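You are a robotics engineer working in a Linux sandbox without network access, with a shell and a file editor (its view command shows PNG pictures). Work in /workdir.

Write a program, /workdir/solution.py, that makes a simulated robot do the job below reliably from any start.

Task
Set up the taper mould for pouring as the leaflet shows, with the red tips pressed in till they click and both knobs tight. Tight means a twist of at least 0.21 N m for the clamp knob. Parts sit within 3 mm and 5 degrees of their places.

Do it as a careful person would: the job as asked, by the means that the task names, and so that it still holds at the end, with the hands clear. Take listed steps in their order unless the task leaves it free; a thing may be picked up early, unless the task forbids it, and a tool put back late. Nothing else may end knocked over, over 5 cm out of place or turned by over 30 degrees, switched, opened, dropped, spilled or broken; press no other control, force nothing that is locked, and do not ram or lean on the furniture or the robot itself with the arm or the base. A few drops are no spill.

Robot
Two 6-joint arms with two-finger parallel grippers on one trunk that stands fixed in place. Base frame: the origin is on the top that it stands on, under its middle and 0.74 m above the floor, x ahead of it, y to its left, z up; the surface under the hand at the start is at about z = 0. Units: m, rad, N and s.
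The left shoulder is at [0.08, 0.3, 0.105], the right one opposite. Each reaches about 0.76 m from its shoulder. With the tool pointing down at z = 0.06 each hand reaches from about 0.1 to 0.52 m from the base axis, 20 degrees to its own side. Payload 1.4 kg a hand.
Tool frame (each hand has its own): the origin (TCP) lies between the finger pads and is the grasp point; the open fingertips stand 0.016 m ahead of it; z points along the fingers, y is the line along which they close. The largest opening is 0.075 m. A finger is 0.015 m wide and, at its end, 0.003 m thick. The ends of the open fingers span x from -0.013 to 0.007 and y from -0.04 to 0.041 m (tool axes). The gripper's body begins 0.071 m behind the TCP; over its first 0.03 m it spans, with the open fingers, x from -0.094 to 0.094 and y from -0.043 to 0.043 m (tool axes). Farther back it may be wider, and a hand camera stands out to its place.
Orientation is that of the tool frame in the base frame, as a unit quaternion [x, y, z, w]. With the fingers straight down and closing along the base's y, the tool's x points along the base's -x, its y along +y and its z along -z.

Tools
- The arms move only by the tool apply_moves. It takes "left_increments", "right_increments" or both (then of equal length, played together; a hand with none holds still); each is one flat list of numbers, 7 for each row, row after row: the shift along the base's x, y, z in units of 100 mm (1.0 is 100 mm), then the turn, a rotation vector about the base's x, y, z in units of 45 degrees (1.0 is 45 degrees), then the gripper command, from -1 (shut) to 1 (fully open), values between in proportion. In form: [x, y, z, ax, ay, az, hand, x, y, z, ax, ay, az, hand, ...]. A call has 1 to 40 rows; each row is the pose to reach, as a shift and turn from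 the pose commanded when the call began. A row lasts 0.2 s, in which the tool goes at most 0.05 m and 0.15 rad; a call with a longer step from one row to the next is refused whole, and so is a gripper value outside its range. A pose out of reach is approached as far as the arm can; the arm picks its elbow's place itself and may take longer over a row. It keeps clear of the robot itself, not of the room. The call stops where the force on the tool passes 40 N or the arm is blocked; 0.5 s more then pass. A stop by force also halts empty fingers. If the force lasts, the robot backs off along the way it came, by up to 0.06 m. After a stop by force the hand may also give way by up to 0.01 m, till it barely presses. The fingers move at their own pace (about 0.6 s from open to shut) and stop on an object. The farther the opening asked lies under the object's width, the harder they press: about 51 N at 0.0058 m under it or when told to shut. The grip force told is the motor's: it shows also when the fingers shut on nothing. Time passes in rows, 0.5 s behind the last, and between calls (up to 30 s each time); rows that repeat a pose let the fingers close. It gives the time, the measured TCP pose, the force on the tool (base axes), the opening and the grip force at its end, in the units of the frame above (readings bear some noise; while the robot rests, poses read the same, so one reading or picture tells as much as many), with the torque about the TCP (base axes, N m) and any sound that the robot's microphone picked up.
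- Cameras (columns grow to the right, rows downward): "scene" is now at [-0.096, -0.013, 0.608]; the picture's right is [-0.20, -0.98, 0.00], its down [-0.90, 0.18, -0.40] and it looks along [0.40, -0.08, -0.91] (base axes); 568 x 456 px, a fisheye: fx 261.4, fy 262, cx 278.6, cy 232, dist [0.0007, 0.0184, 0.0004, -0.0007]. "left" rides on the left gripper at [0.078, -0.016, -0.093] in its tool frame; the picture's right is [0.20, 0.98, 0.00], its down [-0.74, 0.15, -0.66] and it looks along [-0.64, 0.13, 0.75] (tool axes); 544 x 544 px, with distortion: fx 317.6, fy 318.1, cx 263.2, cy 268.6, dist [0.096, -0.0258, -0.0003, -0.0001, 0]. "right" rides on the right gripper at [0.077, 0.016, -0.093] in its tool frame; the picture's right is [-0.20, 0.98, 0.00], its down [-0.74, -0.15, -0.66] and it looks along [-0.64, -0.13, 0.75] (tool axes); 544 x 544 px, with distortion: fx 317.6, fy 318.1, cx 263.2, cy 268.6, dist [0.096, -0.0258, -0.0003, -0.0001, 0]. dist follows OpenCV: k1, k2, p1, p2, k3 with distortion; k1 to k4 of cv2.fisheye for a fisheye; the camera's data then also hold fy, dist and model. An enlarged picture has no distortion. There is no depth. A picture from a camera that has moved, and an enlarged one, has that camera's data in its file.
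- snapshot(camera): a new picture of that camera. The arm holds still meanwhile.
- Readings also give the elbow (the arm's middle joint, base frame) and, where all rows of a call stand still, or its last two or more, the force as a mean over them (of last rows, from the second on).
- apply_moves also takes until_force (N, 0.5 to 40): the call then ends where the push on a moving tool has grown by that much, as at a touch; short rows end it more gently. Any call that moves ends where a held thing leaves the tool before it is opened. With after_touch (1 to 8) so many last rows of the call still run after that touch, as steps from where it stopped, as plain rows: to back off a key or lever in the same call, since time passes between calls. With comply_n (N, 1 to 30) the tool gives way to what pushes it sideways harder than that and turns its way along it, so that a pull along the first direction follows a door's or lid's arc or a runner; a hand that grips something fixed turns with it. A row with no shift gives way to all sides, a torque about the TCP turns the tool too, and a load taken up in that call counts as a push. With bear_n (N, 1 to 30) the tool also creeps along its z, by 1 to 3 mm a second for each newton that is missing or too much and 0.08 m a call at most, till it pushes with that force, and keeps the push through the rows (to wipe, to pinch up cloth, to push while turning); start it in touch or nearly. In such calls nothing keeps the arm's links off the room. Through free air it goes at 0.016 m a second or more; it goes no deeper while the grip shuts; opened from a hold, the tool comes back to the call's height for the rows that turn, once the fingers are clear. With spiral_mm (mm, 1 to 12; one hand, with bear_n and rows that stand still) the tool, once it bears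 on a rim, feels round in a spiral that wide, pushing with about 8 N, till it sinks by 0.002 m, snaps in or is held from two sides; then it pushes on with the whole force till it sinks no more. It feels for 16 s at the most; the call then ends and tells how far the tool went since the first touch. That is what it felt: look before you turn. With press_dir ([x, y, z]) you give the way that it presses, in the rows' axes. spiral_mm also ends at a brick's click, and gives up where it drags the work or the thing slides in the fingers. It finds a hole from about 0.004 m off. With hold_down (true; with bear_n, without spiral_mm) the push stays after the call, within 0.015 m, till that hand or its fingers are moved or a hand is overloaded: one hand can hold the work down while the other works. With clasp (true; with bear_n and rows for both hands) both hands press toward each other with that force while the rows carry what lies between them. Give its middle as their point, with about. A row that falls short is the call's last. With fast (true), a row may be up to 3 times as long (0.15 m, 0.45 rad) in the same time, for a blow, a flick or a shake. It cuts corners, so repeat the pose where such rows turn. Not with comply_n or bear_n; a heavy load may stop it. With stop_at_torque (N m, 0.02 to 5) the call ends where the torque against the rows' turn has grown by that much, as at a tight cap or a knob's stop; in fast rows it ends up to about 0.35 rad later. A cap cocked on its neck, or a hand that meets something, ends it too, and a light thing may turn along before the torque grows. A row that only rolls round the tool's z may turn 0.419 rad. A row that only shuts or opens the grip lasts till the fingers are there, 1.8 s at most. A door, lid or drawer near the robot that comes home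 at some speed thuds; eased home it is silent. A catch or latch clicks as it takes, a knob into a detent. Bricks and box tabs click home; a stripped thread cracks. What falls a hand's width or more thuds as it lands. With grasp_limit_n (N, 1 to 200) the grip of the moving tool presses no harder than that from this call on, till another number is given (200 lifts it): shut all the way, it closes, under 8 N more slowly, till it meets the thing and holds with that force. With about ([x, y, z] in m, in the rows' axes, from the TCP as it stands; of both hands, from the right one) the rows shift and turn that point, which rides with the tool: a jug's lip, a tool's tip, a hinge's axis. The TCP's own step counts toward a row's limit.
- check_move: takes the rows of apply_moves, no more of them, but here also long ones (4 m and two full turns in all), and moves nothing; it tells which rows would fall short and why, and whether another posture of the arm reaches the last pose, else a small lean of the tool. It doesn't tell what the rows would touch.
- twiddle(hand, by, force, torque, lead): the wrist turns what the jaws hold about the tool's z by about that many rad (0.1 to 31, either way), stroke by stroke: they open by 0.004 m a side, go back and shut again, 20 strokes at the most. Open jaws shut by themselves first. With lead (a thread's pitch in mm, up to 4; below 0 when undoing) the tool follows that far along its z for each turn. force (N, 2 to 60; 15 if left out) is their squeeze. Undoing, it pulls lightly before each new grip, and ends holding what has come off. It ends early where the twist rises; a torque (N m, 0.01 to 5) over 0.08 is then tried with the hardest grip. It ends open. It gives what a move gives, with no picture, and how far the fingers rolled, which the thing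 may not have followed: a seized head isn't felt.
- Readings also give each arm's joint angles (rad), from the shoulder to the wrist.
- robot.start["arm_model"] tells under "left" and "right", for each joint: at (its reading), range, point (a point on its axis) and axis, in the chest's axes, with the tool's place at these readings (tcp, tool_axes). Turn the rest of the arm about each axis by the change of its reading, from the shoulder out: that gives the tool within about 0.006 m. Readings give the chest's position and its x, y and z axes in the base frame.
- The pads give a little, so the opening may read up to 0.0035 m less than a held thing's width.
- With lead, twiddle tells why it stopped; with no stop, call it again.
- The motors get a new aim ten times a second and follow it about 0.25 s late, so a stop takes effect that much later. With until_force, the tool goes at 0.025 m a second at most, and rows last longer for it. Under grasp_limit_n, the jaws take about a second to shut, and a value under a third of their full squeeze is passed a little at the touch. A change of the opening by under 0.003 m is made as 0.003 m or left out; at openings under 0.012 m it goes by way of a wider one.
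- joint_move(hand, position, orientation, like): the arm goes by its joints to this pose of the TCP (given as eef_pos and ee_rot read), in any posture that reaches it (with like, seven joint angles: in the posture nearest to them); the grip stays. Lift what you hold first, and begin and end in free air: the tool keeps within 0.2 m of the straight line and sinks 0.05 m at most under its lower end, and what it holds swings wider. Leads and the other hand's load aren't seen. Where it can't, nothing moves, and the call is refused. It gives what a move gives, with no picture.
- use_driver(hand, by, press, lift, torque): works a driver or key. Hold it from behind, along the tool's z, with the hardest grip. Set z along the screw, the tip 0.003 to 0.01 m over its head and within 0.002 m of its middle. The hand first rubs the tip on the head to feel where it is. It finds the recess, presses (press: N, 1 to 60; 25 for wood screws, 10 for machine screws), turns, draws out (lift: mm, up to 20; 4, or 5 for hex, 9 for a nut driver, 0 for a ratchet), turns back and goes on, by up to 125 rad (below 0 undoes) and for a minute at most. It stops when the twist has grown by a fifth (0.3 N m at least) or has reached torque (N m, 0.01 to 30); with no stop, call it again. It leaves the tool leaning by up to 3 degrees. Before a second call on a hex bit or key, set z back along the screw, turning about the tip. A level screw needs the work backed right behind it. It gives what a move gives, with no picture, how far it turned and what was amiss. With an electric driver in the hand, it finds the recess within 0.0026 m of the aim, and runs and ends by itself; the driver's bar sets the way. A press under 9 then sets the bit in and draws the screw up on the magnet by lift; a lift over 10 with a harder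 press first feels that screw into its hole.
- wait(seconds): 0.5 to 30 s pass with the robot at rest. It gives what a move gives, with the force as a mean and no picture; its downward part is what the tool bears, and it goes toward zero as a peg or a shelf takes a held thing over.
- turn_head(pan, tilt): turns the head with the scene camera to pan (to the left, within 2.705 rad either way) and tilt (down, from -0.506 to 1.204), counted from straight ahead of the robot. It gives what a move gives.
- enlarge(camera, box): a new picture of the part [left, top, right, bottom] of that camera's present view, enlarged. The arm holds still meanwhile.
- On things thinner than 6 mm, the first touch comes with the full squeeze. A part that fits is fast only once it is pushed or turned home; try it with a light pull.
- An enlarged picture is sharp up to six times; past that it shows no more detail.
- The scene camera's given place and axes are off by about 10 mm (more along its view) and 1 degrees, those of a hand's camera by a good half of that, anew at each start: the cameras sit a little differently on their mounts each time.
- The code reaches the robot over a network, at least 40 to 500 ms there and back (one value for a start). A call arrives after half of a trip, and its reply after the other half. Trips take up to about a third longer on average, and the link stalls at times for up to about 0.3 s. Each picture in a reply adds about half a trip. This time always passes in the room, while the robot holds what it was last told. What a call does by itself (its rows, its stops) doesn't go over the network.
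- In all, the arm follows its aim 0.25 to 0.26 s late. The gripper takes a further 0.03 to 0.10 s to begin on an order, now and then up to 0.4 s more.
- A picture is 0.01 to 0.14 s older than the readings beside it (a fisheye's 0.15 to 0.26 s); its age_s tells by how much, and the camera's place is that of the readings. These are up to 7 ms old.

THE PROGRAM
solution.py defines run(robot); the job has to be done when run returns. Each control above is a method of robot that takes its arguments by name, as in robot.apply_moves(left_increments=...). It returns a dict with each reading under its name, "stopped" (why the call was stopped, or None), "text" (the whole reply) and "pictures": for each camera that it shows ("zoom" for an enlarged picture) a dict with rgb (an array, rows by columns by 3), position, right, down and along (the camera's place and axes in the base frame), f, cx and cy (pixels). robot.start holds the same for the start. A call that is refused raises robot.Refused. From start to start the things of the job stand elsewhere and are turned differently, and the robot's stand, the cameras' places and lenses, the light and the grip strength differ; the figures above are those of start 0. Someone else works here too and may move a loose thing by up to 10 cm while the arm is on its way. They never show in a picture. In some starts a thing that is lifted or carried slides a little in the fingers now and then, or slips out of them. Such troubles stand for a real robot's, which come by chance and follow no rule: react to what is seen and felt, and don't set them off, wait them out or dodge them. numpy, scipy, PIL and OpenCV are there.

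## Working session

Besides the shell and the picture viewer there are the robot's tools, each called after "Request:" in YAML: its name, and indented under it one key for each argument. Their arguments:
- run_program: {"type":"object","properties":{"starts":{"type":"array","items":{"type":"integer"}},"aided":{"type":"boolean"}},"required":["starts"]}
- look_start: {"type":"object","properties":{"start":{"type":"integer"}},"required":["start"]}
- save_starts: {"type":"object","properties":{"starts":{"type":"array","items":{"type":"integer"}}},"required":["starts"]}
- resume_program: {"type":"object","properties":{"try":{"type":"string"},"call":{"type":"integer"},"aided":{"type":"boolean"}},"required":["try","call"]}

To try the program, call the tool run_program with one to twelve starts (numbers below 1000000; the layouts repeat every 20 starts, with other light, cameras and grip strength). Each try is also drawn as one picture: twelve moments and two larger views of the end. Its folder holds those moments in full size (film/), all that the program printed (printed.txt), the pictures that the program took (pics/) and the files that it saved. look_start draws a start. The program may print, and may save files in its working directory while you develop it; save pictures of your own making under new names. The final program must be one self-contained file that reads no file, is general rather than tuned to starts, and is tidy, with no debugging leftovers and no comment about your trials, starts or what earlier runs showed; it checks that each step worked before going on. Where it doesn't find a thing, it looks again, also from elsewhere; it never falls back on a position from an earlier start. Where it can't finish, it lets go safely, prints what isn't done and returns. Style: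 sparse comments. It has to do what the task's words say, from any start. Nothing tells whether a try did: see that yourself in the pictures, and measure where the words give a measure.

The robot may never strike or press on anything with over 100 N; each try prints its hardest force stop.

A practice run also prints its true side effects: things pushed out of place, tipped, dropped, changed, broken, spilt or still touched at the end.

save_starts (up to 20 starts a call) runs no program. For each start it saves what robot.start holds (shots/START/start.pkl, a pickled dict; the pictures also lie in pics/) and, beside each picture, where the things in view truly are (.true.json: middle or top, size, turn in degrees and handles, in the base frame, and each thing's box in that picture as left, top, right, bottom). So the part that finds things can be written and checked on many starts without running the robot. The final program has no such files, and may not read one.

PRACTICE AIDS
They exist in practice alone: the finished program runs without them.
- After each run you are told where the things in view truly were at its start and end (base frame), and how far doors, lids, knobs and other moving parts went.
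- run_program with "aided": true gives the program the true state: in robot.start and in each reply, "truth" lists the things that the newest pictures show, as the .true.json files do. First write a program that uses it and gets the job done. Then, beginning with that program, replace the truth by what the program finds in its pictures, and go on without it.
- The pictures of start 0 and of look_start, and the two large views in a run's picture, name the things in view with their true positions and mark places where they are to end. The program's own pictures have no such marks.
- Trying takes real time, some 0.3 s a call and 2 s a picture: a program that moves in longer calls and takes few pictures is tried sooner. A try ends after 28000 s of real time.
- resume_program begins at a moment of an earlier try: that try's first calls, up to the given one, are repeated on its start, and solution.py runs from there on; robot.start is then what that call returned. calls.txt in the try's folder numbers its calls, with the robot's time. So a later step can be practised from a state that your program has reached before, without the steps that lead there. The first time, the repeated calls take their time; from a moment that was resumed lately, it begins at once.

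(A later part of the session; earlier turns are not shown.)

```bash
cd /workdir && cat src/1_geo* src/2_parts* src/4_arm*
```

```text
"""Sets up the taper mould: tips, brace, tubes, trough, knobs, bridge and pins, in the leaflet's order.

Edge models of the parts are fitted to the pictures. One Kalman filter holds the poses of the parts
together with the errors of the arms and cameras, so every look also calibrates the robot.
"""
import collections
import itertools
import math

import cv2
import numpy as np
from scipy import linalg, ndimage
from scipy.spatial.transform import Rotation

# ---------------------------------------------------------------- geometry

MM, DEG = 0.001, math.pi / 180
UP = np.array([0.0, 0.0, 1.0])


def length(v):
    return np.linalg.norm(v, axis=-1)


def unit(v):
    return np.asarray(v, float) / np.maximum(length(v), 1e-12)[..., None]


def wrap(a, period=2 * math.pi):
    return (a + period / 2) % period - period / 2


def ramp(x, low, high):
    return np.clip((x - low) / (high - low), 0, 1)


def rot(v):
    return cv2.Rodrigues(np.asarray(v, float))[0]


def rotvec(R):
    return Rotation.from_matrix(R).as_rotvec()


def spin(axis, a):
    """Turns by the angles a about a coordinate axis."""
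    R, i, j = np.zeros(np.shape(a) + (3, 3)), (axis + 1) % 3, (axis + 2) % 3
    R[..., axis, axis] = 1
    R[..., i, i] = R[..., j, j] = np.cos(a)
    R[..., j, i] = np.sin(a)
    R[..., i, j] = -R[..., j, i]
    return R


def pose(p=(0, 0, 0), R=np.eye(3)):
    T = np.zeros(np.shape(p)[:-1] + (4, 4))
    T[..., :3, :3], T[..., :3, 3], T[..., 3, 3] = R, p, 1
    return T


def flat(x, y, z=0.0, yaw=0.0):
    return pose((x, y, z), spin(2, yaw))


def inv(T):
    return pose(-T[:3, :3].T @ T[:3, 3], T[:3, :3].T)


def at(T, p):
    return np.asarray(p, float) @ T[:3, :3].T + T[:3, 3]


def step(x):
    return pose(x[:3], rot(x[3:6]))


def unstep(T):
    return np.r_[T[:3, 3], rotvec(T[:3, :3])]


def adjoint(T):
    R = T[:3, :3]
    return np.block([[R, np.cross(T[:3, 3], R.T).T], [0 * R, R]])


def shifted(T, d):
    return pose(T[:3, 3] + d, T[:3, :3])


def turned(T, v, about):
    R = rot(v)
    return pose(about + R @ (T[:3, 3] - about), R @ T[:3, :3])


def backed(T, d):
    return shifted(T, -d * T[:3, 2])


def apart(A, B):
    """Distance and angle between two poses."""
    return length(A[:3, 3] - B[:3, 3]), length(rotvec(A[:3, :3] @ B[:3, :3].T))


def yaw_of(T):
    return math.atan2(T[1, 0], T[0, 0])


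def tilt_of(T):
    return math.acos(np.clip(T[2, 2], -1, 1))


def aim(p, heading, lean):
    """Tool pose at p with level jaws; the fingers lean from straight down toward heading."""
    return pose(p, spin(2, heading) @ spin(1, math.pi - lean))


# ---------------------------------------------------------------- kinematics

SIDE = {"left": -1.0, "right": 1.0}
UPPER, FORE, CRANK, WRIST = 0.264, 0.25225, 0.2402, 0.074
TOOL = np.array([0.044, 0.0, 0.1663])
LOW = np.array([-2.583, -1.535, 0.035, -1.535, 0.035, -2.059])
HIGH = np.array([3.019, 2.059, 3.054, 1.535, 3.106, 2.059])
PARK = np.array([0.0, -0.7, 1.6, 0.3, 1.57, 0.0])
WIDEST = 0.075
PAD = np.array([-1, 0, 6]) * MM


def hand_balls():
    """Balls that fill the hand: x, y, z, radius, margin wanted (mm), and the side of a finger's ball."""
    balls = [(x, y, -70, 24, 5, 0) for x in (-78, -44, -12) for y in (-22, 22)]
    balls += [(-44, 0, z, 32, 6, 0) for z in (-110, -145, -175)] + [(x, 0, -109, 9, 5, 0) for x in (5, 30, 55)]
    for z in (14.5, 10, 4, -3, -11, -20, -30, -42, -58):
        r = np.interp(z, (-58, -40, -20, 0, 16), (11, 12.5, 9, 4, 1.5))
        back, front = np.interp(z, (-46, -32, -17, 0, 14), (-88, -60, -33, -20, -8)), 8 - 0.08 * z
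        balls += [(x, side * r, z, r, 0.5 + 0.06 * (16 - z), side)
                  for x in np.linspace(back + r, front - r, 3 if z > -25 else 4) for side in (-1, 1)]
    return np.array(balls) * [MM, MM, MM, MM, MM, 1]


HAND = hand_balls()
# Balls that fill the links: the link, how far along it and across it (mm), and the radius.
LINKS = np.array([(1, 40, 0, 44), (1, 90, 0, 34), (1, 135, 0, 32), (1, 180, 0, 33), (1, 225, 0, 40), (2, 0, 0, 50),
                  (2, 20, 35, 50), (2, 65, 45, 50), (2, 115, 34, 36), (2, 160, 22, 33), (2, 205, 11, 35),
                  (3, 0, 0, 44), (3, 40, 0, 40)])
RADII = np.r_[HAND[:, 3], 19 * MM, 36 * MM, LINKS[:, 3] * MM]
FINGERS = np.flatnonzero(HAND[:, 5])
MARGINS = np.r_[HAND[:, 4], 5 * MM, 6 * MM, np.full(len(LINKS), 10 * MM)]


class Linkage:
    """The geometry of an arm. Most methods take one posture or many."""

    def __init__(self, hand):
        self.side, self.upper, self.low, self.high = SIDE[hand], UPPER, LOW, HIGH
        self.mount = pose((0.06, -0.3 * self.side, 0.105))

    def chain(self, q):
        """The tool's pose, a point on each joint's axis, and that axis."""
        s, q = self.side, np.moveaxis(q, -1, 0)
        swing, pitch = self.mount[:3, :3] @ spin(2, s * q[0]), q[1] + q[2] + q[3]
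        out, across, up = swing[..., 0], swing[..., 1], swing[..., 2]
        points = [self.mount[:3, 3] + d * out for d in (0, 0.02)]
        for link, a in ((self.upper, q[1]), (FORE, q[1] + q[2] - CRANK), (WRIST, pitch)):
            points.append(points[-1] + link * (np.sin(a)[..., None] * out + np.cos(a)[..., None] * up))
        wrist = swing @ spin(1, pitch)
        R = wrist @ spin(0, s * (q[4] - math.pi / 2)) @ spin(2, s * q[5])
        axes = [s * up, across, across, across, s * wrist[..., 0], s * R[..., 2]]
        return pose(points[4] + R @ TOOL, R), np.stack(points + points[-1:], -2), np.stack(axes, -2)

    def fk(self, q):
        return self.chain(q)[0]

    def ik(self, T, margin=0.0):
        """The posture for a tool pose, or None where it is out of reach."""
        s, back = self.side, self.mount[:3, :3].T
        w = back @ (T[:3, 3] - T[:3, :3] @ TOOL - self.mount[:3, 3])
        swing = math.atan2(w[1], w[0])
        M = spin(2, -swing) @ back @ T[:3, :3]
        pitch = math.atan2(M[0, 2], M[2, 2]) % (2 * math.pi)
        u = math.hypot(w[0], w[1]) - 0.02 - WRIST * math.sin(pitch)
        v = w[2] - WRIST * math.cos(pitch)
        c = (u * u + v * v - self.upper ** 2 - FORE ** 2) / (2 * self.upper * FORE)
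        if abs(c) > 1 or abs(M[1, 2]) > 1:
            return None
        bend = math.acos(c)
        rise = math.atan2(u, v) - math.atan2(FORE * math.sin(bend), self.upper + FORE * c)
        q = np.array([s * swing, rise, bend + CRANK, wrap(pitch - rise - bend - CRANK),
                      math.pi / 2 - s * math.asin(M[1, 2]), s * math.atan2(M[1, 0], M[1, 1])])
        return q if (q > self.low + margin).all() and (q < self.high - margin).all() and bend > 5 * margin else None

    def raised(self, q, height):
        """The posture with the tool that much higher, leaning outward as far as its reach demands."""
        T, _, axes = self.chain(q)
        T = shifted(T, height * UP)
        higher = (self.ik(turned(T, -lean * axes[1], T[:3, 3]), 0.04) for lean in np.arange(0, 1.5, 0.05))
        return next((posture for posture in higher if posture is not None), q)

    def leverage(self, q, point=PAD):
        """The joint torques from a newton that pushes up on a point of the tool."""
        T, points, axes = self.chain(q)
        return np.cross(axes, (T @ np.r_[point, 1])[..., None, :3] - points)[..., 2]

    def own_weight(self, q):
        T, points, axes = self.chain(q)
        centres = np.array([points[1:3].mean(0), points[2:4].mean(0), points[4], at(T, (-0.04, 0, -0.09))])
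        borne = np.array([[14, 10, 8, 7]] * 2 + [[0, 10, 8, 7], [0, 0, 8, 7]] + [[0, 0, 0, 7]] * 2)
        return -(np.cross(axes[:, None], centres - points[:, None])[..., 2] * borne).sum(1)

    def balls(self, q, gap):
        """Centres of the balls of hand, camera, wrist motor and links."""
        T, points, axes = self.chain(q)
        local = np.vstack([HAND[:, :3] + HAND[:, 5:] * [0, gap / 2, 0], (0.085, 0.016 * self.side, -0.103)])
        motor = points[..., 4:5, :] - 0.05 * self.side * axes[..., 4:5, :]
        along = unit(np.diff(points, axis=-2))[..., LINKS[:, 0], :]
        across = np.cross(along, axes[..., 1:2, :])
        links = points[..., LINKS[:, 0], :] + MM * (LINKS[:, 1:2] * along + LINKS[:, 2:3] * across)
        return np.concatenate([local @ np.swapaxes(T[..., :3, :3], -1, -2) + T[..., None, :3, 3], motor, links], -2)


# ---------------------------------------------------------------- the parts

# What marks the inner side of an edge, as weights on the relative change of red, green and blue.
CUES = np.array([(0, 0, 0), (0.58, 0.58, 0.58), (-0.58, -0.58, -0.58), (1, -0.8, -0.2), (-1, 0.2, 0.8),
                 (0.4, 0.6, -1)], np.float32)
ANY, LIGHT, DARK, RED, BLUE, GOLD = range(6)
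FAR, NEAR = 1, -1
EDGE = np.dtype([("point", float, 3), ("along", float, 3), ("inward", float, 3), ("cue", int), ("weight", float),
                 ("side", int)])


def edge_points(points, along, inward, cue, weight, side=0):
    edges = np.zeros(len(points), EDGE)
    for name, value in zip(EDGE.names, (points * MM, along, inward, cue, weight, side)):
        edges[name] = value
    return edges


class Shape:
    """Edges and solids in a part's own frame, given in millimetres; z is up from its foot."""

    def __init__(self):
        self.edges, self.rods, self.solids = np.zeros(0, EDGE), [], []

    def add(self, *columns):
        self.edges = np.concatenate([self.edges, edge_points(*columns)])
        return self

    def line(self, a, b, inward, cue, weight=1.0, side=0):
        a, b = np.array(a, float), np.array(b, float)
        n = round(1.8 * math.sqrt(length(b - a)))
        return self.add(a + (b - a) * ((np.arange(n) + 0.5) / n)[:, None], unit(b - a), inward, cue, weight, side)

    def frame(self, x, y, z, cue, weight=1.0, side=0):
        for s in (-1, 1):
            self.line((-x, s * y, z), (x, s * y, z), (0, -s, 0), cue, weight, side)
            self.line((s * x, -y, z), (s * x, y, z), (-s, 0, 0), cue, weight, side)
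        return self

    def ring(self, x, z, r, cue, weight=1.0, side=0, lobes=0.0):
        n = 56 if lobes else 8 + round(1.6 * r)
        a = (np.arange(n) + 0.5) * 2 * math.pi / n
        out = np.stack([np.cos(a), np.sin(a), 0 * a], 1)
        P = (r - lobes * np.cos(8 * a))[:, None] * out + [x, 0, z]
        return self.add(P, unit(np.roll(P, -1, 0) - np.roll(P, 1, 0)), -out, cue, weight, side)

    def rod(self, x, z0, z1, r, cue, weight=1.0):
        """The two sides of an upright cylinder."""
        self.rods.append((x, np.linspace(z0, z1, 4 + round((z1 - z0) / 6))[1:-1], r, cue, weight))
        return self

    def box(self, x0, x1, y0, y1, z0, z1):
        low, high = np.array([x0, y0, z0]) * MM, np.array([x1, y1, z1]) * MM
        self.solids.append(((low + high) / 2, (high - low) / 2, False))
        return self

    def drum(self, x, z0, z1, r, y=0.0):
        self.solids.append((np.array([x, y, (z0 + z1) / 2]) * MM, np.array([r, r, (z1 - z0) / 2]) * MM, True))
        return self

    def outline(self, eye):
        """The edges that face the eye."""
        rays = eye - self.edges["point"]
        facing = (rays * self.edges["inward"]).sum(1) * rays[:, 2]
        found = [self.edges[self.edges["side"] * facing >= 0]]
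        for (x, zs, r, cue, weight), s in itertools.product(self.rods, (-1, 1)):
            d = eye[:2] / MM - [x, 0]
            a = math.atan2(d[1], d[0]) + s * math.acos(r / max(length(d), r))
            out = np.array([math.cos(a), math.sin(a), 0])
            found.append(edge_points(r * out + [x, 0, 0] + zs[:, None] * UP, UP, -out, cue, weight))
        return np.concatenate(found)

    def hides(self, P, eye, grow):
        """Which points have a solid, grown by that much, between them and the eye."""
        D = np.where(np.abs(eye - P) < 1e-9, 1e-9, eye - P)
        hidden = np.zeros(len(P), bool)
        for centre, half, drum in self.solids:
            a, b = (centre - half - grow - P) / D, (centre + half + grow - P) / D
            enter, leave = np.maximum(np.minimum(a, b).max(1), 0), np.minimum(np.maximum(a, b).min(1), 1)
            if drum:
                o, d = (P - centre)[:, :2], D[:, :2]
                nearest = np.clip(-(o * d).sum(1) / (d * d).sum(1), enter, leave)
                leave = np.where(length(o + nearest[:, None] * d) < half[0] + grow, leave, -1)
            hidden |= enter < leave
        return hidden

    def distance(self, P):
        nearest = np.ones(len(P))
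        for centre, half, drum in self.solids:
            d = np.abs(P - centre) - half
            if drum:
                d = np.stack([length((P - centre)[:, :2]) - half[0], d[:, 2]], 1)
            nearest = np.minimum(nearest, length(np.maximum(d, 0)) + np.minimum(d.max(1), 0))
        return nearest

    def bounds(self):
        return (np.min([centre - half for centre, half, _ in self.solids], 0),
                np.max([centre + half for centre, half, _ in self.solids], 0))

    def skin(self):
        """A few points on the solids' surfaces."""
        points = []
        for centre, half, drum in self.solids:
            steps = [np.linspace(-h, h, 2 + int(h / 0.012)) * (0.8 if drum and k < 2 else 1) for k, h in enumerate(half)]
            points += [centre + p for p in itertools.product(*steps)]
        return np.array(points)


ROW, POSTS = (-80, -40, 0, 40, 80), (-148, 148)


def base_shape():
    s = Shape().box(-170, 170, -40, 40, 0, 12).frame(170, 40, 11.6, BLUE, 1, FAR).frame(170, 40, 0.4, BLUE, 0.6, NEAR)
    for x in POSTS:
        s.drum(x, 12, 66, 7).drum(x, 66, 132.5, 4).ring(x, 66, 7, LIGHT).rod(x, 14, 66, 7, ANY, 0.3)
        s.rod(x, 70, 122, 4, ANY, 0.3).rod(x, 123, 132, 4, LIGHT).ring(x, 132.5, 3, LIGHT, 1, FAR)
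    for x in ROW:
        s.ring(x, 12, 16, DARK)
    return s


def tip_shape():
    s = Shape().drum(0, 0, 24, 15.1).rod(0, 1, 23, 15.1, RED).ring(0, 24, 13.1, ANY, 0.7, NEAR)
    return s.ring(0, 23.4, 15.1, RED, 1, FAR).ring(0, 0.4, 15, RED, 0.7, NEAR)


def brace_shape():
    s = Shape().box(-165, 165, -21.7, 21.7, 0, 9).frame(165, 21.7, 8.8, ANY, 1, FAR)
    s.frame(165, 21.7, 8.8, LIGHT, 0.4, NEAR).frame(165, 21.7, 0.2, ANY, 0.4, NEAR)
    for x in POSTS:
        s.ring(x, 9, 4.6, DARK)
    for x in ROW:
        s.ring(x, 9, 12.5, DARK, 0.7)
    return s


def tube_shape():
    s = Shape().drum(0, 0, 99.2, 12).ring(0, 99.15, 12, LIGHT, 1, FAR).ring(0, 100, 9.55, DARK)
    return s.rod(0, 2, 96, 12, ANY, 0.3).ring(0, 0.8, 11.9, ANY, 0.3, NEAR)


def trough_shape():
    s = Shape().box(-165, 165, -26, 26, 6, 10).box(-96, 96, -16, 16, 0, 6)
    for k in (-1, 1):
        s.box(-108, 108, k * 24.5 - 1.5, k * 24.5 + 1.5, 10, 28).box(k * 106.5 - 1.5, k * 106.5 + 1.5, -26, 26, 10, 27)
        s.line((k * 165, -26, 10), (k * 165, 26, 10), (-k, 0, 0), LIGHT).ring(k * 148, 10, 4.3, DARK)
        s.line((-108, k * 26, 27.8), (108, k * 26, 27.8), (0, -k, 0), LIGHT)
        s.line((-105, k * 23, 28), (105, k * 23, 28), (0, k, 0), LIGHT, 0.3)
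        for y in (-26, 26):
            s.line((k * 110, y, 9.8), (k * 165, y, 9.8), (0, -y / 26, 0), LIGHT)
            s.line((k * 108, y, 11), (k * 108, y, 27), (-k, 0, 0), ANY, 0.4)
    for x in ROW:
        s.ring(x, 10, 9, DARK)
    return s


def knob_shape():
    s = Shape().drum(0, 12, 23, 15.3).drum(0, 23, 24.5, 13.5).drum(0, 0, 12, 9.9)
    s.rod(0, 12, 23, 16.06, DARK, 0.4).rod(0, 0, 12, 9.94, DARK).ring(0, 0, 9.94, DARK, 0.7, NEAR)
    s.ring(0, 25, 14.3, DARK, 1, FAR, 0.69).ring(0, 25, 14.3, ANY, 0.5, NEAR, 0.69)
    return s.ring(0, 12, 15.8, DARK, 0.6, NEAR, 0.61)


def bridge_shape():
    s = Shape().box(-114, 114, -8, 8, 0, 12).frame(114, 8, 12, GOLD, 1, FAR).frame(114, 8, 12, LIGHT, 1, NEAR)
    for x in ROW:
        s.ring(x, 12, 4.05, ANY, 0.7)
    return s


def pin_shape():
    s = Shape().drum(0, 134.6, 154, 7).drum(0, 0, 134.6, 1.4).rod(0, 135, 153, 7, ANY).rod(0, 0, 130, 1.4, ANY, 0.6)
    return s.ring(0, 153.7, 6.8, ANY, 1, FAR).ring(0, 134.8, 6.9, ANY, 1, NEAR)


def robot_shape():
    s = Shape().drum(0, 0, 90, 55).drum(-15, 90, 330, 42).drum(-60, 330, 700, 75)
    for y in (-300, 300):
        s.box(22, 98, y - 102, y + 102, 0, 6).drum(60, 0, 140, 46, y)
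    return s


class Kind:
    """A sort of part. Lengths come in mm.

    period: the turn after which it looks the same; stand: the height of its foot where it waits;
    holds: (x, z) of the places to grip it, and their drawback; draw: the lift that frees it; seats: (x, z)
    of its foot on its guide; ledge: the height over its seat at which it enters; play: how far it can shift there;
    squeeze and press: the grip and the push that it takes (N); rests: its tilts after a fall (degrees);
    least: the share of its edges that a picture has to show.
    """

    def __init__(self, name, shape, count=1, period=math.pi, stand=0, width=0, weight=0.0, holds=(), draw=12,
                 guide=None, seats=(), ledge=0, play=0.3, squeeze=45, press=12, rests=(), least=0.45):
        self.name, self.shape, self.count, self.period, self.weight = name, shape, count, period, weight
        self.stand, self.width, self.draw, self.ledge = stand * MM, width * MM, draw * MM, ledge * MM
        self.holds, self.seats = ([np.array([x, 0, z]) * MM for x, z, *_ in places] for places in (holds, seats))
        self.drawbacks = [hold[2] for hold in holds]
        self.guide, self.long, self.play, self.squeeze, self.press = guide, period == math.pi, play, squeeze, press
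        self.corners, self.skin = np.array(list(itertools.product(*zip(*shape.bounds())))), shape.skin()
        self.core, self.rests, self.least = shape.solids[0][0], [tilt * DEG for tilt in rests], least

    def resting(self, x, y, yaw, tilt=0.0, ground=0.0):
        """Its pose on the ground at that tilt, with its core over a point."""
        R = spin(2, yaw) @ spin(1, tilt)
        lowest = min(R[2] @ centre - np.abs(R[2]) @ half for centre, half, _ in self.shape.solids)
        return pose(np.r_[[x, y] - R[:2] @ self.core, ground - lowest], R)


BASE = Kind("base", base_shape(), stand=2.8)
RACK = Kind("tube rack", Shape().box(-122, 122, -24, 24, 0, 10))
BLOCK = Kind("pin block", Shape().box(-116, 116, -26, 26, 0, 52), least=0.1)
SHADOW = Kind("finished mould", Shape().box(-165, 165, -26, 26, 0, 120))
REST = Kind("brace rest", Shape().box(-121, -109, -32, 32, 0, 12).box(109, 121, -32, 32, 0, 12).box(-109, 109, -6, 6, 0, 4))
TIP = Kind("tip", tip_shape(), 5, 0, width=31, weight=0.15, holds=[(0, 23.5, 0)],
           guide=BASE, seats=[(x, 5.2) for x in ROW], ledge=6.8, play=0.1, squeeze=14, press=30, rests=(0, 90, 180))
BRACE = Kind("brace", brace_shape(), stand=12, width=44, weight=0.7,
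             holds=[(x, z, abs(x) / 180 + 0.4 * (z > 8)) for z in (8, 14) for x in range(-90, 91, 30)],
             guide=BASE, seats=[(0, 67)], ledge=66, rests=(0,))
TUBE = Kind("tube", tube_shape(), 5, 0, stand=10, width=24, weight=0.5, holds=[(0, 86, 0), (0, 76, 0.6)], draw=45,
            guide=BRACE, seats=[(x, -47.8) for x in ROW], ledge=56.8, squeeze=60, press=22, rests=(0, 90))
TROUGH = Kind("trough", trough_shape(), width=52, weight=2.5, holds=[(x, 23, abs(x) / 50) for x in range(-60, 61, 20)],
              guide=BASE, seats=[(0, 113.2)], ledge=13.3)
KNOB = Kind("knob", knob_shape(), 2, math.pi / 4, width=31, weight=0.2, holds=[(0, 19, 0)],
            guide=BASE, seats=[(x, 130.6) for x in POSTS], ledge=1.9, squeeze=30, press=5, rests=(0, 66, 90, 180))
BRIDGE = Kind("bridge", bridge_shape(), width=16, weight=0.4,
              holds=[(x, z, (x / 45) ** 2 + 4 * (z > 13)) for z in (12.5, 14.5) for x in range(-88, 89, 22)],
              guide=TROUGH, seats=[(0, 19.3)], ledge=8.7, play=0.6, press=8)
PIN = Kind("pin", pin_shape(), 5, 0, stand=8, width=14, weight=0.1, holds=[(0, 147, 0)], draw=52,
           guide=BRIDGE, seats=[(x, -122.6) for x in ROW], ledge=134.6, press=6, rests=(88,), least=0.55)
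ORDER = (TIP, BRACE, TUBE, TROUGH, KNOB, BRIDGE, PIN)
KINDS = (BASE, RACK, BLOCK, REST, SHADOW) + ORDER
# What waits in a holder, at what pitch, and how far it may lean there (degrees).
HOLDERS = {RACK: (TUBE, 0.048, 0.5), BLOCK: (PIN, 0.045, 1.5)}


# ---------------------------------------------------------------- the arms

STIFFNESS = np.array([80, 80, 80, 10, 10, 10.0])
FRICTION = np.array([0.3, 0.45, 0.5, 0.33, 0.42, 0.4]) * DEG
PLAY = np.array([0.14, 0.02, 0.01, 0.03, 0.055, 0.06]) * DEG
# How a joint's true angle differs from its reading: always, by torque, by angle, and from place to place.
ERRORS = np.array([[0] * 6, [0, 0.02, 0, 0.45, 0.3, 0], [0] * 6, [0] * 6]) * DEG
ERROR_SIZES = np.array([[1.4, 1.1, 1.1, 2.2, 1.7, 1.8], [0, 0.03, 0.04, 0.45, 0.5, 0.1],
                        [0.1, 0.1, 0.1, 0.4, 0.2, 0.1], [0.07, 0.07, 0.07, 0.12, 0.14, 0.1]]) * DEG
USUAL = np.array([0, 0, 1.8, 1, 1.57, 0])


class Trouble(Exception):
    """A step that did not work."""


def between(A, B, shift, turn=0.1):
    """Evenly spaced poses after A, up to B."""
    d, w = B[:3, 3] - A[:3, 3], rotvec(B[:3, :3] @ A[:3, :3].T)
    n = int(max(length(d) / shift, length(w) / turn)) + 1
    return [pose(A[:3, 3] + d * k / n, rot(w * k / n) @ A[:3, :3]) for k in range(1, n + 1)]


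class Arm(Linkage):
    """One arm as it truly is. Postures are true joint angles; its orders allow for errors, friction and load."""

    def __init__(self, robot, belief, hand):
        super().__init__(hand)
        self.robot, self.belief, self.hand, self.ideal, self.errors = robot, belief, hand, Linkage(hand), ERRORS.copy()
        self.slots = belief.add(self, np.r_[ERROR_SIZES.ravel(), 0.35 * DEG, 0.6 * DEG, 1.3 * MM])
        self.nudge(np.r_[np.zeros(25), -0.6 * DEG, -1.4 * MM])
        self.lag = np.stack([np.zeros(6), FRICTION], 1)
        self.lag_doubt = np.tile(np.diag([0.2 * DEG, 0.12 * DEG]) ** 2, (6, 1, 1))
        self.way, self.q, self.opening, self.told = np.zeros(6), None, WIDEST, WIDEST
        self.held, self.thrust, self.calibrated = None, 0.0, False
        self.read(robot.start)
        self.sent = self.tcp
        self.camera = Camera(belief, hand, robot.start["pictures"][hand], self)

    def read(self, reply):
        self.reply, self.gap = reply, reply[self.hand + "_finger_gap"]
        self.tcp = pose(reply[self.hand + "_eef_pos"], Rotation.from_quat(reply[self.hand + "_ee_rot"]).as_matrix())
        q = np.array(reply[self.hand + "_joint angles"])[[0, 1, 3, 4, 5, 6]]
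        finer = self.ideal.ik(self.tcp)
        if finer is not None and np.abs(finer - q).max() < DEG:
            q = (q + 2 * finer) / 3
        keep = 1.0 if self.q is None else math.exp(-np.abs(q - self.q).max() / 0.6)
        self.errors[3] *= keep
        self.belief.fade(self.slots[18:24], keep, np.diag((1 - keep ** 2) * ERROR_SIZES[3] ** 2 + (0.03 * DEG) ** 2))
        self.q, self.causes = q, self.causes_at(q)

    def nudge(self, dx):
        """The joints' errors, then the tilt of the mount and the length of the upper arm."""
        self.errors += dx[:24].reshape(4, 6)
        self.mount[:3, :3] = rot(np.r_[dx[24:26], 0]) @ self.mount[:3, :3]
        self.upper += dx[26]
        self.low, self.high = LOW + self.errors[0] + 0.01, HIGH + self.errors[0] - 0.01

    def burden(self, q, thrust=0.0):
        """Joint torques from the held part's weight and from what it is pressed on."""
        weight, point = (self.held.kind.weight, self.held.T[:3, 3]) if self.held else (0, PAD)
        return self.leverage(q, point) * (thrust - weight)

    def causes_at(self, q):
        return np.array([np.ones(6), self.own_weight(q) + self.burden(q), q - USUAL, np.ones(6)])

    def error(self, causes):
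        return (self.errors * causes).sum(0) - PLAY * self.way

    def posture(self):
        return self.q + self.error(self.causes)

    def world(self):
        return self.fk(self.posture())

    def motion(self):
        _, points, axes = self.chain(self.posture())
        joints, tilts = np.c_[np.cross(points, axes), axes].T, adjoint(pose(points[0]))[:, 3:5]
        J = np.zeros((6, len(self.belief.P)))
        J[:, self.slots] = np.c_[np.tile(joints, 4) * self.causes.ravel(), tilts, np.r_[unit(points[2] - points[1]), 0, 0, 0]]
        return J

    def hull(self):
        return self.balls(self.posture(), self.gap)

    def holds(self):
        return self.held is not None and self.gap > self.held.kind.width - 8 * MM

    def play(self, A):
        """Doubt about the held part, given in the tool's axes at the pads."""
        return adjoint(inv(self.held.T) @ pose(PAD)) @ A

    def slips(self):
        """How the held part may have slid: most likely straight down, else in any way between the pads."""
        sag = doubt(1.2, 1.2, 7, 1, 1 + 3 * self.held.kind.long, 1)
        return adjoint(pose(at(inv(self.held.T), PAD))) @ sag, self.play(doubt(5, 1, 5, 1, 6, 1))

    def twist(self):
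        return self.reply[self.hand + "_moment"][2]

    def rows(self, poses, opening):
        rows = [np.r_[10 * (T[:3, 3] - self.sent[:3, 3]), rotvec(T[:3, :3] @ self.sent[:3, :3].T) * 4 / math.pi,
                      2 * opening / WIDEST - 1] for T in poses]
        return {self.hand + "_increments": np.ravel(rows).tolist()}

    def send(self, poses, **options):
        """Plays the poses as rows, once the fingers have their new opening; tells whether they all ran."""
        poses, self.told = [self.sent] * (self.opening != self.told) + poses, self.opening
        poses = [T for A, B in zip([self.sent] + poses, poses) for T in between(A, B, 0.049, 0.147)]
        while poses:
            batch = list(itertools.takewhile(lambda T: apart(T, self.sent)[1] < 2.9, poses[:40]))
            self.read(self.robot.apply_moves(**self.rows(batch, self.opening), **options))
            self.sent, poses = batch[-1], poses[len(batch):]
            if self.reply["stopped"] or "out of reach" in self.reply["text"]:
                note("STOPPED", self.hand, sounds(self.reply))  # dev
                self.settle()
                return False
        return True

    def settle(self):
        """Makes the pose that the arm has reached its commanded one."""
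        self.sent, self.way, self.thrust = self.tcp, np.zeros(6), 0.0
        if not self.reply["stopped"]:
            place = [self.reply[self.hand + name] for name in ("_eef_pos", "_ee_rot")]
            self.read(self.robot.joint_move(hand=self.hand, position=list(place[0]), orientation=list(place[1])))

    def follow(self, postures, thrust=None, **options):
        """Goes through the postures, a row for each. In contact it presses down with thrust; else it learns its lag."""
        orders, before, last = [], self.q, self.posture()
        for q in postures:
            self.thrust += np.clip((thrust or 0) - self.thrust, -8, 8)
            self.way, sag = np.clip(self.way + (q - last) / (0.12 * DEG), -1, 1), self.burden(q, self.thrust) / STIFFNESS
            order = q - self.error(self.causes_at(q - self.errors[0])) - sag + self.lag[:, 0] + self.way * self.lag[:, 1]
            orders.append(np.clip(order, LOW + 0.002, HIGH - 0.002))
            last = q
        if not self.send(list(self.ideal.fk(np.array(orders))), **options):
            return False
        if thrust is None:
            self.learn_lag(orders[-1] - self.q + sag, np.abs(self.q - before))
        return True

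    def learn_lag(self, lag, moved):
        far = min(moved.max() / 0.5, 1)
        self.lag[:, 0] *= 1 - 0.4 * far
        self.lag_doubt += np.diag([(0.03 + 0.12 * far) * DEG, 0.01 * DEG]) ** 2
        for j in np.flatnonzero((moved > 0.2 * DEG) & (np.abs(self.way) > 0.9)):
            h, P = np.array([1, self.way[j]]), self.lag_doubt[j]
            gain = P @ h / (h @ P @ h + (0.15 * DEG) ** 2)
            self.lag[j] += gain * np.clip(lag[j] - h @ self.lag[j], -DEG, DEG)
            self.lag_doubt[j] -= np.outer(gain, h @ P)

    def reach(self, T):
        q = self.ik(T)
        if q is None:
            raise Trouble("a pose is out of reach")
        return q

    def line(self, *goals, pace=0.012, thrust=None):
        """Straight moves of the tool through the poses."""
        poses = [T for A, B in zip((self.world(),) + goals, goals) for T in between(A, B, pace)]
        return self.follow([self.reach(T) for T in poses + poses[-1:] * (2 if thrust else 0)], thrust)

    def let_go(self, opening, distance):
        """Opens the hand and draws it straight back, as far as the arm can."""
        postures = (self.ik(T, 0.01) for T in between(self.world(), backed(self.world(), distance), 0.006))
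        self.opening = min(opening, WIDEST)
        self.follow([self.posture(), *itertools.takewhile(lambda q: q is not None, postures)])

    def grip(self, force):
        self.opening = self.told = 0.0
        return self.send([self.sent] * 2, grasp_limit_n=force)

    def relax(self):
        self.way = np.zeros(6)
        return self.follow([self.posture()] * (1 + int(self.thrust / 8)), 0)

    def heard(self, *sounds):
        return any(sound in line for line in self.reply["text"].splitlines() if "heard" in line for sound in sounds)
```

```bash
cd /workdir && sed -n 255,380p src/7_job.py
```

```text
            free = self.turn(self.start, max(self.end, self.start - left), pace, stop_at_torque=0.2, grasp_limit_n=30)
            note("stroke", count, "z %.2f yaw %.0f" % (self.seat[2, 3] / MM, self.yaw() / DEG), arm.reply[arm.hand + "_ft_force"], arm.twist(), arm.gap / MM, sounds(arm.reply), *true_of(knob))  # dev
            if arm.gap < KNOB.width - 5 * MM:
                knob.seated = False
                knob.lose()
                raise Trouble("the knob has come off its post")
            knob.sure = not free and self.tighten()
            self.sink(self.start)
        other.sure &= top - self.seat[2, 3] < 25 * DEG * SINK
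        note("SCREWED", knob.sure, self.seat[2, 3] / MM, "turned", (top - self.seat[2, 3]) / SINK / DEG)  # dev
        arm.opening = KNOB.width + 0.012
        self.turn(self.yaw(), 0, 0.14)
        arm.let_go(arm.opening, BACK)


# ---------------------------------------------------------------- the job

class Job:
    def __init__(self, robot):
        self.robot, self.room = robot, Room(robot)
        self.finder, self.origin, self.part, self.patience = Finder(self.room), None, None, 0

    def begin(self):
        for arm in self.room.arms:
            arm.follow(np.linspace(arm.posture(), PARK, 19)[1:])
        self.room.turn_head(0.0, 1.1)
        self.finder.search((BASE, BLOCK, RACK) + ORDER)
        state(self.room)  # dev
        for arm in self.room.arms:
            if self.room.base.known and not arm.calibrated:
                self.attempt(self.room.calibrate, arm)
        self.finder.map_fixtures()

    def busy(self):
        return next((arm for arm in self.room.arms if arm.held), None)

    def approach(self, arm, body, G):
        """Brings the open hand round a part."""
        room, kind = self.room, body.kind
        room.park(room.other(arm))
        if not arm.calibrated:
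            room.calibrate(arm)
        arm.opening = min(kind.width + ROOMY, WIDEST)
        room.travel(arm, arm.reach(backed(body.world() @ G, BACK)))
        view, holder = room.look(arm.camera, [kin.corners() for kin in room.family(body.parent or body)]), body.parent
        if holder and room.check(arm.camera, holder, NUDGED, view=view) is False and not room.check(room.scene, holder):
            raise Trouble(f"the {holder.kind.name} is not where it was")
        seen = room.check(arm.camera, body, spread(6, 4 + 10 * (kind is KNOB), 2, 1), view=view, stricter=-0.12 * body.lies())
        if self.finder.reconsider(view, body):
            raise Trouble(f"the {kind.name} lies otherwise than it seemed")
        if not seen and not body.seated:
            body.lose()
            raise Trouble(f"the {kind.name} is not where it was")
        state(room, [body])  # dev
        for back, pace in ((0.7 * BACK, 0.006), (0.012, 0.004)):
            tool = body.world() @ G
            if not arm.line(backed(tool, back), tool, pace=pace):
                room.barred[arm].append(arm.reach(tool))
                raise Trouble(f"the hand is stopped short of the {kind.name}")
            room.check(arm.camera, body)
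            note("at grip", unstep(inv(body.world() @ G) @ arm.world())[:3] / MM)  # dev
            if apart(body.world() @ G, arm.world())[0] < 1.5 * MM:
                break

    def pick(self, arm, body, G, draw):
        kind = body.kind
        self.approach(arm, body, G)
        arm.grip(kind.squeeze)
        note("shut", arm.gap / MM, arm.reply[arm.hand + "_grip_force"])  # dev
        if not kind.width - 7 * MM < arm.gap < kind.width + 4 * MM:
            body.lose()
            raise Trouble(f"the {kind.name} is not gripped")
        self.origin, self.patience = (body.parent, body.T, inv(G)), body.failures + 2
        body.attach(arm)
        arm.held = body
        self.centre(arm)
        arm.line(shifted(arm.world(), draw * UP), pace=0.005, thrust=0)
        self.room.check(arm.camera, body, *arm.slips())
        note("in hand", unstep(inv(G) @ inv(body.T))[:3] / MM, unstep(inv(G) @ inv(body.T))[3:] / DEG, "gap %.1f" % (arm.gap / MM), *true_of(body))  # dev

    def centre(self, arm):
        """Takes in that the jaws have centred and squared what they hold."""
        body = arm.held

        def residual(T):
            hold = at(inv(T), PAD) * [body.kind.long, 0, 1]
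            return np.array([at(T, hold)[1], T[1, 2], T[1, 0] * body.kind.long])

        body.loosen(adjoint(pose(at(inv(body.T), PAD))) @ spread(2.7, 1 + 2 * body.kind.long, 0.7, 1))
        body.constrain(residual, [0.4 * MM, 0.5 * DEG, 0.5 * DEG])

    def sight(self, way):
        """Looks at the held part and its place, with the hand's camera and from above. Tells whether both are seen."""
        room, arm, body, guide = self.room, way.arm, way.body, way.guide
        if not arm.holds():
            raise Trouble(f"the {body.kind.name} has slipped out")
        spots = [body.corners(), at(way.goal(), body.kind.corners[[0, -1]] * 1.5)]
        place_seen = part_seen = False
        for camera, wide in ((arm.camera, True), (arm.camera, False), (room.scene, True)):
            view = room.look(camera, np.vstack(spots + [guide.corners()] * wide))
            if wide:
                place_seen |= bool(room.check(camera, room.base, spread(2, 1, 0.1, 0.1), view=view))
            if guide is not room.base or not wide:
                room.check(camera, guide, view=view)
            part_seen |= bool(room.check(camera, body, *arm.slips(), view=view))
        return place_seen and part_seen

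    def carry(self, arm, guide, seat, ledge, press):
        """Brings the held part over a seat, turned as suits the arm."""
        room, body = self.room, arm.held
        if not arm.holds():
            raise Trouble(f"the {body.kind.name} has slipped out")
        way = Way(arm, guide, seat, ledge, press)
        cost, turn, _ = rate_places(room, arm, body, way.goal(), [inv(body.T)], ledge, press)[0]
        if cost == math.inf:
            return None
        way.seat = way.seat @ flat(0, 0, 0, turn)
        room.travel(arm, arm.reach(way.tool(ledge + HOVER + 5 * MM)))
        return way

    def insert(self, way):
        """Gets the held part as far in as it will go. Tells whether it is home."""
        kind, clicked = way.body.kind, False
        for again in range(4):
            if not way.entered():
                way.hover(2 * MM if again and kind is TUBE else HOVER)  # a wedged tube would lift the brace
```

```bash
cd /workdir && cat src/3_vision.py
```

```text
# ---------------------------------------------------------------- fitting edge models to pictures

class View:
    """An enlarged picture and the camera that took it."""

    def __init__(self, picture, camera):
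        self.rgb, self.camera = np.asarray(picture["rgb"]), camera
        self.nominal, self.c = picture["f"], np.array([picture["cx"], picture["cy"]])
        self.size = np.array(self.rgb.shape[1::-1])
        self.soft = cv2.GaussianBlur(self.rgb.astype(np.float32), (0, 0), 0.8)
        small = cv2.pyrDown(self.soft)
        level = cv2.GaussianBlur(small, (0, 0), 2) + 14
        self.slopes = [cv2.Sobel(small, -1, 1 - k, k) / 4 / level for k in (0, 1)]

    @property
    def f(self):
        return self.nominal * (1 + self.camera.lens)

    def pixel(self, P):
        return self.c + self.f * P[..., :2] / np.maximum(P[..., 2:], 0.005)

    def inside(self, uv, border=3):
        return ((uv > border) & (uv < self.size - 1 - border)).all(-1)

    def sample(self, uv, image=None):
        uv = uv.astype(np.float32)
        return cv2.remap(self.soft if image is None else image, uv[..., 0], uv[..., 1], cv2.INTER_LINEAR,
                         borderMode=cv2.BORDER_REPLICATE)

    def project(self, M, x, edges):
        """Pixels and inward normals of edges, how they shift with x (pose and lens), and pixels per metre."""
        M = M @ step(x)
        P = at(M, edges["point"])
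        depth = np.maximum(P[:, 2:], 0.005)
        p, scale = P[:, :2] / depth, self.f * (1 + x[6]) / depth
        along, inward = ((d[:, :2] - p * d[:, 2:]) for d in (edges[k] @ M[:3, :3].T for k in ("along", "inward")))
        normal = unit(along[:, ::-1] * [1, -1])
        normal *= np.where((normal * inward).sum(1) < 0, -1, 1)[:, None]
        g = (np.c_[normal, -(normal * p).sum(1)] * scale) @ M[:3, :3]
        J = np.c_[g, np.cross(edges["point"], g), self.f * (normal * p).sum(1)]
        return self.c + scale * depth * p, normal, J, scale[:, 0]

    def nearest_edges(self, uv, normal, cue, reach):
        """Offset to the likeliest edge along each normal, and its strength."""
        s = np.arange(-2 * reach - 4, 2 * reach + 5) / 2
        line, side = uv[:, None] + s[None, :, None] * normal[:, None], normal[:, None, ::-1] * [1.2, -1.2]
        colour = (self.sample(line) + self.sample(line + side) + self.sample(line - side)) / 3
        level = ndimage.uniform_filter1d(colour, 21, axis=1, mode="nearest")[:, 4:-4] + 14
        slope, s = (colour[:, 6:-2] - colour[:, 2:-6]) / level, s[5:-5]
        e = np.where(cue[:, None] == ANY, length(slope), np.einsum("nsk,nk->ns", slope, CUES[cue]))
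        mid = e[:, 1:-1]
        peak = (mid >= e[:, :-2]) & (mid > e[:, 2:]) & (mid > 0.03)
        n, k = np.arange(len(uv)), (peak * np.minimum(mid, 0.5) * np.exp(-(s / reach) ** 2)).argmax(1)
        a, b, c = e[n, k], e[n, k + 1], e[n, k + 2]
        return s[k] + 0.25 * np.clip((c - a) / np.maximum(2 * b - a - c, 1e-9), -1, 1), b * peak[n, k]

    def responses(self, keys, blur):
        """For each cue and direction, the strongest such edge near each pixel of the halved picture."""
        maps, size = [], 2 * round(blur / 2) + 1
        for cue, k in zip(*np.divmod(keys, 12)):
            slope = self.slopes[0] * math.cos(k * math.pi / 6) + self.slopes[1] * math.sin(k * math.pi / 6)
            e = np.clip(length(slope) * 0.7 if cue == ANY else slope @ CUES[cue], 0.04, 0.3) - 0.04
            maps.append(np.pad(cv2.blur(cv2.dilate(e, np.ones((size, size))), (size, size)), 1))
        return np.array(maps) / 0.26

    def guesses(self, M, C, edges, rng):
        """A few likely values of x, from a cloud of tries that narrows round by round."""
        edges = edges[rng.permutation(len(edges))[:110]]
        _, normal, J, _ = self.project(M, np.zeros(7), edges)
        L = np.linalg.cholesky(C)
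        spread = np.percentile(length(J @ L), 80)
        if spread < 2:
            return [np.zeros(7)]
        turn = np.rint(np.arctan2(normal[:, 1], normal[:, 0]) * 6 / math.pi).astype(int) % 12
        keys, which = np.unique(edges["cue"] * 12 + turn, return_inverse=True)
        Z, blur = 1.3 * rng.normal(size=(2000, 7)), spread / 2
        shape = np.linalg.inv(np.linalg.cholesky((J @ L).T @ (J @ L) / len(J) + blur ** 2 * np.eye(7)))
        while True:
            X = Z @ L.T
            R = M[:3, :3] @ Rotation.from_rotvec(X[:, 3:6]).as_matrix()
            uv = self.pixel(edges["point"] @ R.transpose(0, 2, 1) + at(M, X[:, :3])[:, None])
            maps = self.responses(keys, max(blur, 2))
            u, v = (np.clip(uv[..., k] / 2 + 1.5, 0, maps.shape[2 - k] - 1).astype(int) for k in (0, 1))
            score = maps[which, v, u] @ edges["weight"] / edges["weight"].sum() - 0.003 * (Z * Z).sum(1)
            Z = Z[np.argsort(-score)[:80]]
            if blur < 2.5:
                break
            Z = np.vstack([Z, np.repeat(Z, 12, 0) + 0.7 * blur * rng.normal(size=(960, 7)) @ shape])
            blur /= 2
        found = [np.zeros(7)]
        for x in Z @ L.T:
            if len(found) < 4 and all(np.abs(J @ (x - other)).max() > 4 for other in found):
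                found.append(x)
        return found

    def track(self, M, x, C, edges, reaches):
        """Refines x. Also gives the share of the edges found, and the fit as rows A with A x = z."""
        prior = linalg.block_diag(np.linalg.inv(C), 1.0)
        for reach in reaches:
            uv, normal, J, scale = self.project(M, x, edges)
            blur = np.hypot(0.45, 0.13 * MM * scale)
            reach = round(reach * max(1, np.median(blur)))
            d, strength = self.nearest_edges(uv, normal, edges["cue"], reach)
            trust = edges["weight"] * np.minimum(strength / 0.2, 1) * self.inside(uv)
            J = np.c_[J, 0.7 * blur]
            d, y = d + J[:, :7] @ x, np.r_[x, 0]
            for _ in range(3):
                w = trust / (1 + ((d - J @ y) / (0.4 * reach)) ** 2) ** 2
                w = w / blur ** 2 / (1 + w.sum() / 40)
                y = np.linalg.solve(prior + J.T @ (J * w[:, None]), J.T @ (w * d))
            x = y[:7]
        hits = (np.abs(d - J @ y) < np.hypot(0.8, 0.4 * MM * scale)) & (strength > 0.06) & self.inside(uv)
        info, pull = J.T @ (J * w[:, None]), J.T @ (w * d)
        share = info[:7, 7] / (info[7, 7] + 1)
        values, vectors = np.linalg.eigh(info[:7, :7] - np.outer(share, info[7, :7]))
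        roots = np.sqrt(np.maximum(values, 1e-6))
        return (x, np.average(hits, weights=edges["weight"]), roots[:, None] * vectors.T,
                vectors.T @ (pull[:7] - share * pull[7]) / roots)


# ---------------------------------------------------------------- what is known, and how well

def doubt(*sd):
    """Doubt about a pose, as the root of its covariance, from three shifts (mm) and three turns (degrees)."""
    return np.diag(np.multiply(sd, np.repeat([MM, DEG], 3)))


def spread(shift, turn, lift=None, tilt=None):
    """The same for a thing that stands; lift and tilt default to shift and turn."""
    lift, tilt = shift if lift is None else lift, turn if tilt is None else tilt
    return doubt(shift, shift, lift, tilt, tilt, turn)


class Belief:
    """One Gaussian over the errors of all arms, cameras and parts."""

    def __init__(self):
        self.P, self.owners = np.zeros((0, 0)), []

    def add(self, owner, sd):
        n = len(self.P)
        self.P = linalg.block_diag(self.P, np.diag(np.square(sd)))
        self.owners.append(owner)
        return np.arange(n, len(self.P))

    def fade(self, slots, keep, C):
        self.P[slots] *= keep
        self.P[:, slots] *= keep
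        self.P[np.ix_(slots, slots)] += C

    def surprise(self, H, miss, R):
        return miss @ np.linalg.solve(H @ self.P @ H.T + R, miss)

    def update(self, measure, R):
        """Iterated Kalman step; measure() gives the Jacobian and the miss for the present state."""
        total = np.zeros(len(self.P))
        for _ in range(3):
            H, miss = measure()
            gain = np.linalg.solve(H @ self.P @ H.T + R, H @ self.P).T
            dx = gain @ (miss + H @ total) - total
            total += dx
            for owner in self.owners:
                owner.nudge(dx[owner.slots])
        P = self.P - gain @ (H @ self.P)
        self.P = (P + P.T) / 2


class Frame:
    """Something rigid whose pose T in its parent's frame is uncertain."""

    def __init__(self, belief, T, sd, parent=None):
        self.belief, self.T, self.parent = belief, T, parent
        self.slots = belief.add(self, sd)

    def world(self):
        return self.parent.world() @ self.T if self.parent else self.T

    def motion(self):
        """How the errors move it, as a twist in the base frame."""
        J = self.parent.motion() if self.parent else np.zeros((6, len(self.belief.P)))
        J[:, self.slots[:6]] += adjoint(self.world())
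        return J

    def against(self, other):
        """How the errors move it against another frame, in its own axes."""
        return adjoint(inv(self.world())) @ (self.motion() - (other.motion() if other else 0))

    def nudge(self, dx):
        self.T = self.T @ step(dx)

    def loosen(self, A):
        self.belief.fade(self.slots[:6], 1, A @ A.T)

    def attach(self, parent):
        T, F = self.world(), np.eye(len(self.belief.P))
        F[self.slots] = self.against(parent)
        self.belief.P = F @ self.belief.P @ F.T
        self.parent, self.T = parent, inv(parent.world()) @ T if parent else T

    def constrain(self, residual, sd):
        """Takes in that residual(T) is about zero."""
        def measure():
            H, miss = np.zeros((len(sd), len(self.belief.P))), -residual(self.T)
            H[:, self.slots] = np.transpose([residual(self.T @ step(1e-6 * e)) + miss for e in np.eye(6)]) / 1e-6
            return H, miss

        self.belief.update(measure, np.diag(np.square(sd)))


def toppled(T):
    return tilt_of(T) > 15 * DEG


class Body(Frame):
    def __init__(self, belief, kind):
        super().__init__(belief, pose(), np.zeros(6))
        self.kind, self.known, self.seated, self.sure = kind, False, False, False
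        self.strayed, self.failures = False, 0

    def lies(self):
        return self.parent is None and toppled(self.T)

    def own(self, A):
        """Doubt in the body's axes; for one that lies, it is given in the table's."""
        return adjoint(pose(self.kind.core, self.T[:3, :3].T)) @ A if self.lies() else A

    def loosen(self, A):
        super().loosen(self.own(A))

    def put(self, T, A, parent=None):
        self.T, self.parent, self.known = T, parent, True
        self.belief.fade(self.slots, 0, 0)
        self.loosen(A)

    def lose(self):
        self.known, self.strayed = False, True

    def found(self):
        return self.known and (not isinstance(self.parent, Body) or self.parent.found())

    def middle(self):
        return self.corners().mean(0)

    def corners(self):
        return at(self.world(), self.kind.corners)


def camera_pose(picture):
    u, _, vt = np.linalg.svd(np.array([picture[k] for k in ("right", "down", "along")], float).T)
    return pose(picture["position"], u @ vt)


class Camera(Frame):
    def __init__(self, belief, name, picture, arm=None):
        T = inv(arm.sent) @ camera_pose(picture) if arm else camera_pose(picture)
        super().__init__(belief, T, np.r_[np.diag(spread(5, 0.6, 9) if arm else spread(9, 1, 15)), 0.004], arm)
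        self.name, self.lens, self.size = name, 0.0, np.array(np.shape(picture["rgb"])[1::-1])
        self.f, self.c, self.k = picture["f"], np.array([picture["cx"], picture["cy"]]), picture["dist"][:2]
        self.fisheye = picture.get("model") == "fisheye"

    def nudge(self, dx):
        super().nudge(dx)
        self.lens += dx[6]

    def pixel(self, points, T=None):
        """Where points lie in the plain, distorted picture."""
        P = at(inv(self.world() if T is None else T), points)
        a = np.minimum(np.arctan2(length(P[..., :2]), P[..., 2]), 1.3 if self.fisheye else 0.95)
        r = a if self.fisheye else np.tan(a)
        return self.c + self.f * unit(P[..., :2]) * (r * (1 + self.k[0] * r ** 2 + self.k[1] * r ** 4))[..., None]

    def box(self, points, border):
        """The square of the plain picture that takes in the points."""
        uv = np.clip(self.pixel(points), 0, self.size)
        side = np.clip(np.ptp(uv, axis=0).max() + 2 * border, self.size[0] / (6 if self.fisheye else 3), self.size.min())
        corner = np.clip((uv.min(0) + uv.max(0) - side) / 2, 0, self.size - side)
        return [int(v) for v in (*corner, *(corner + side))]
```

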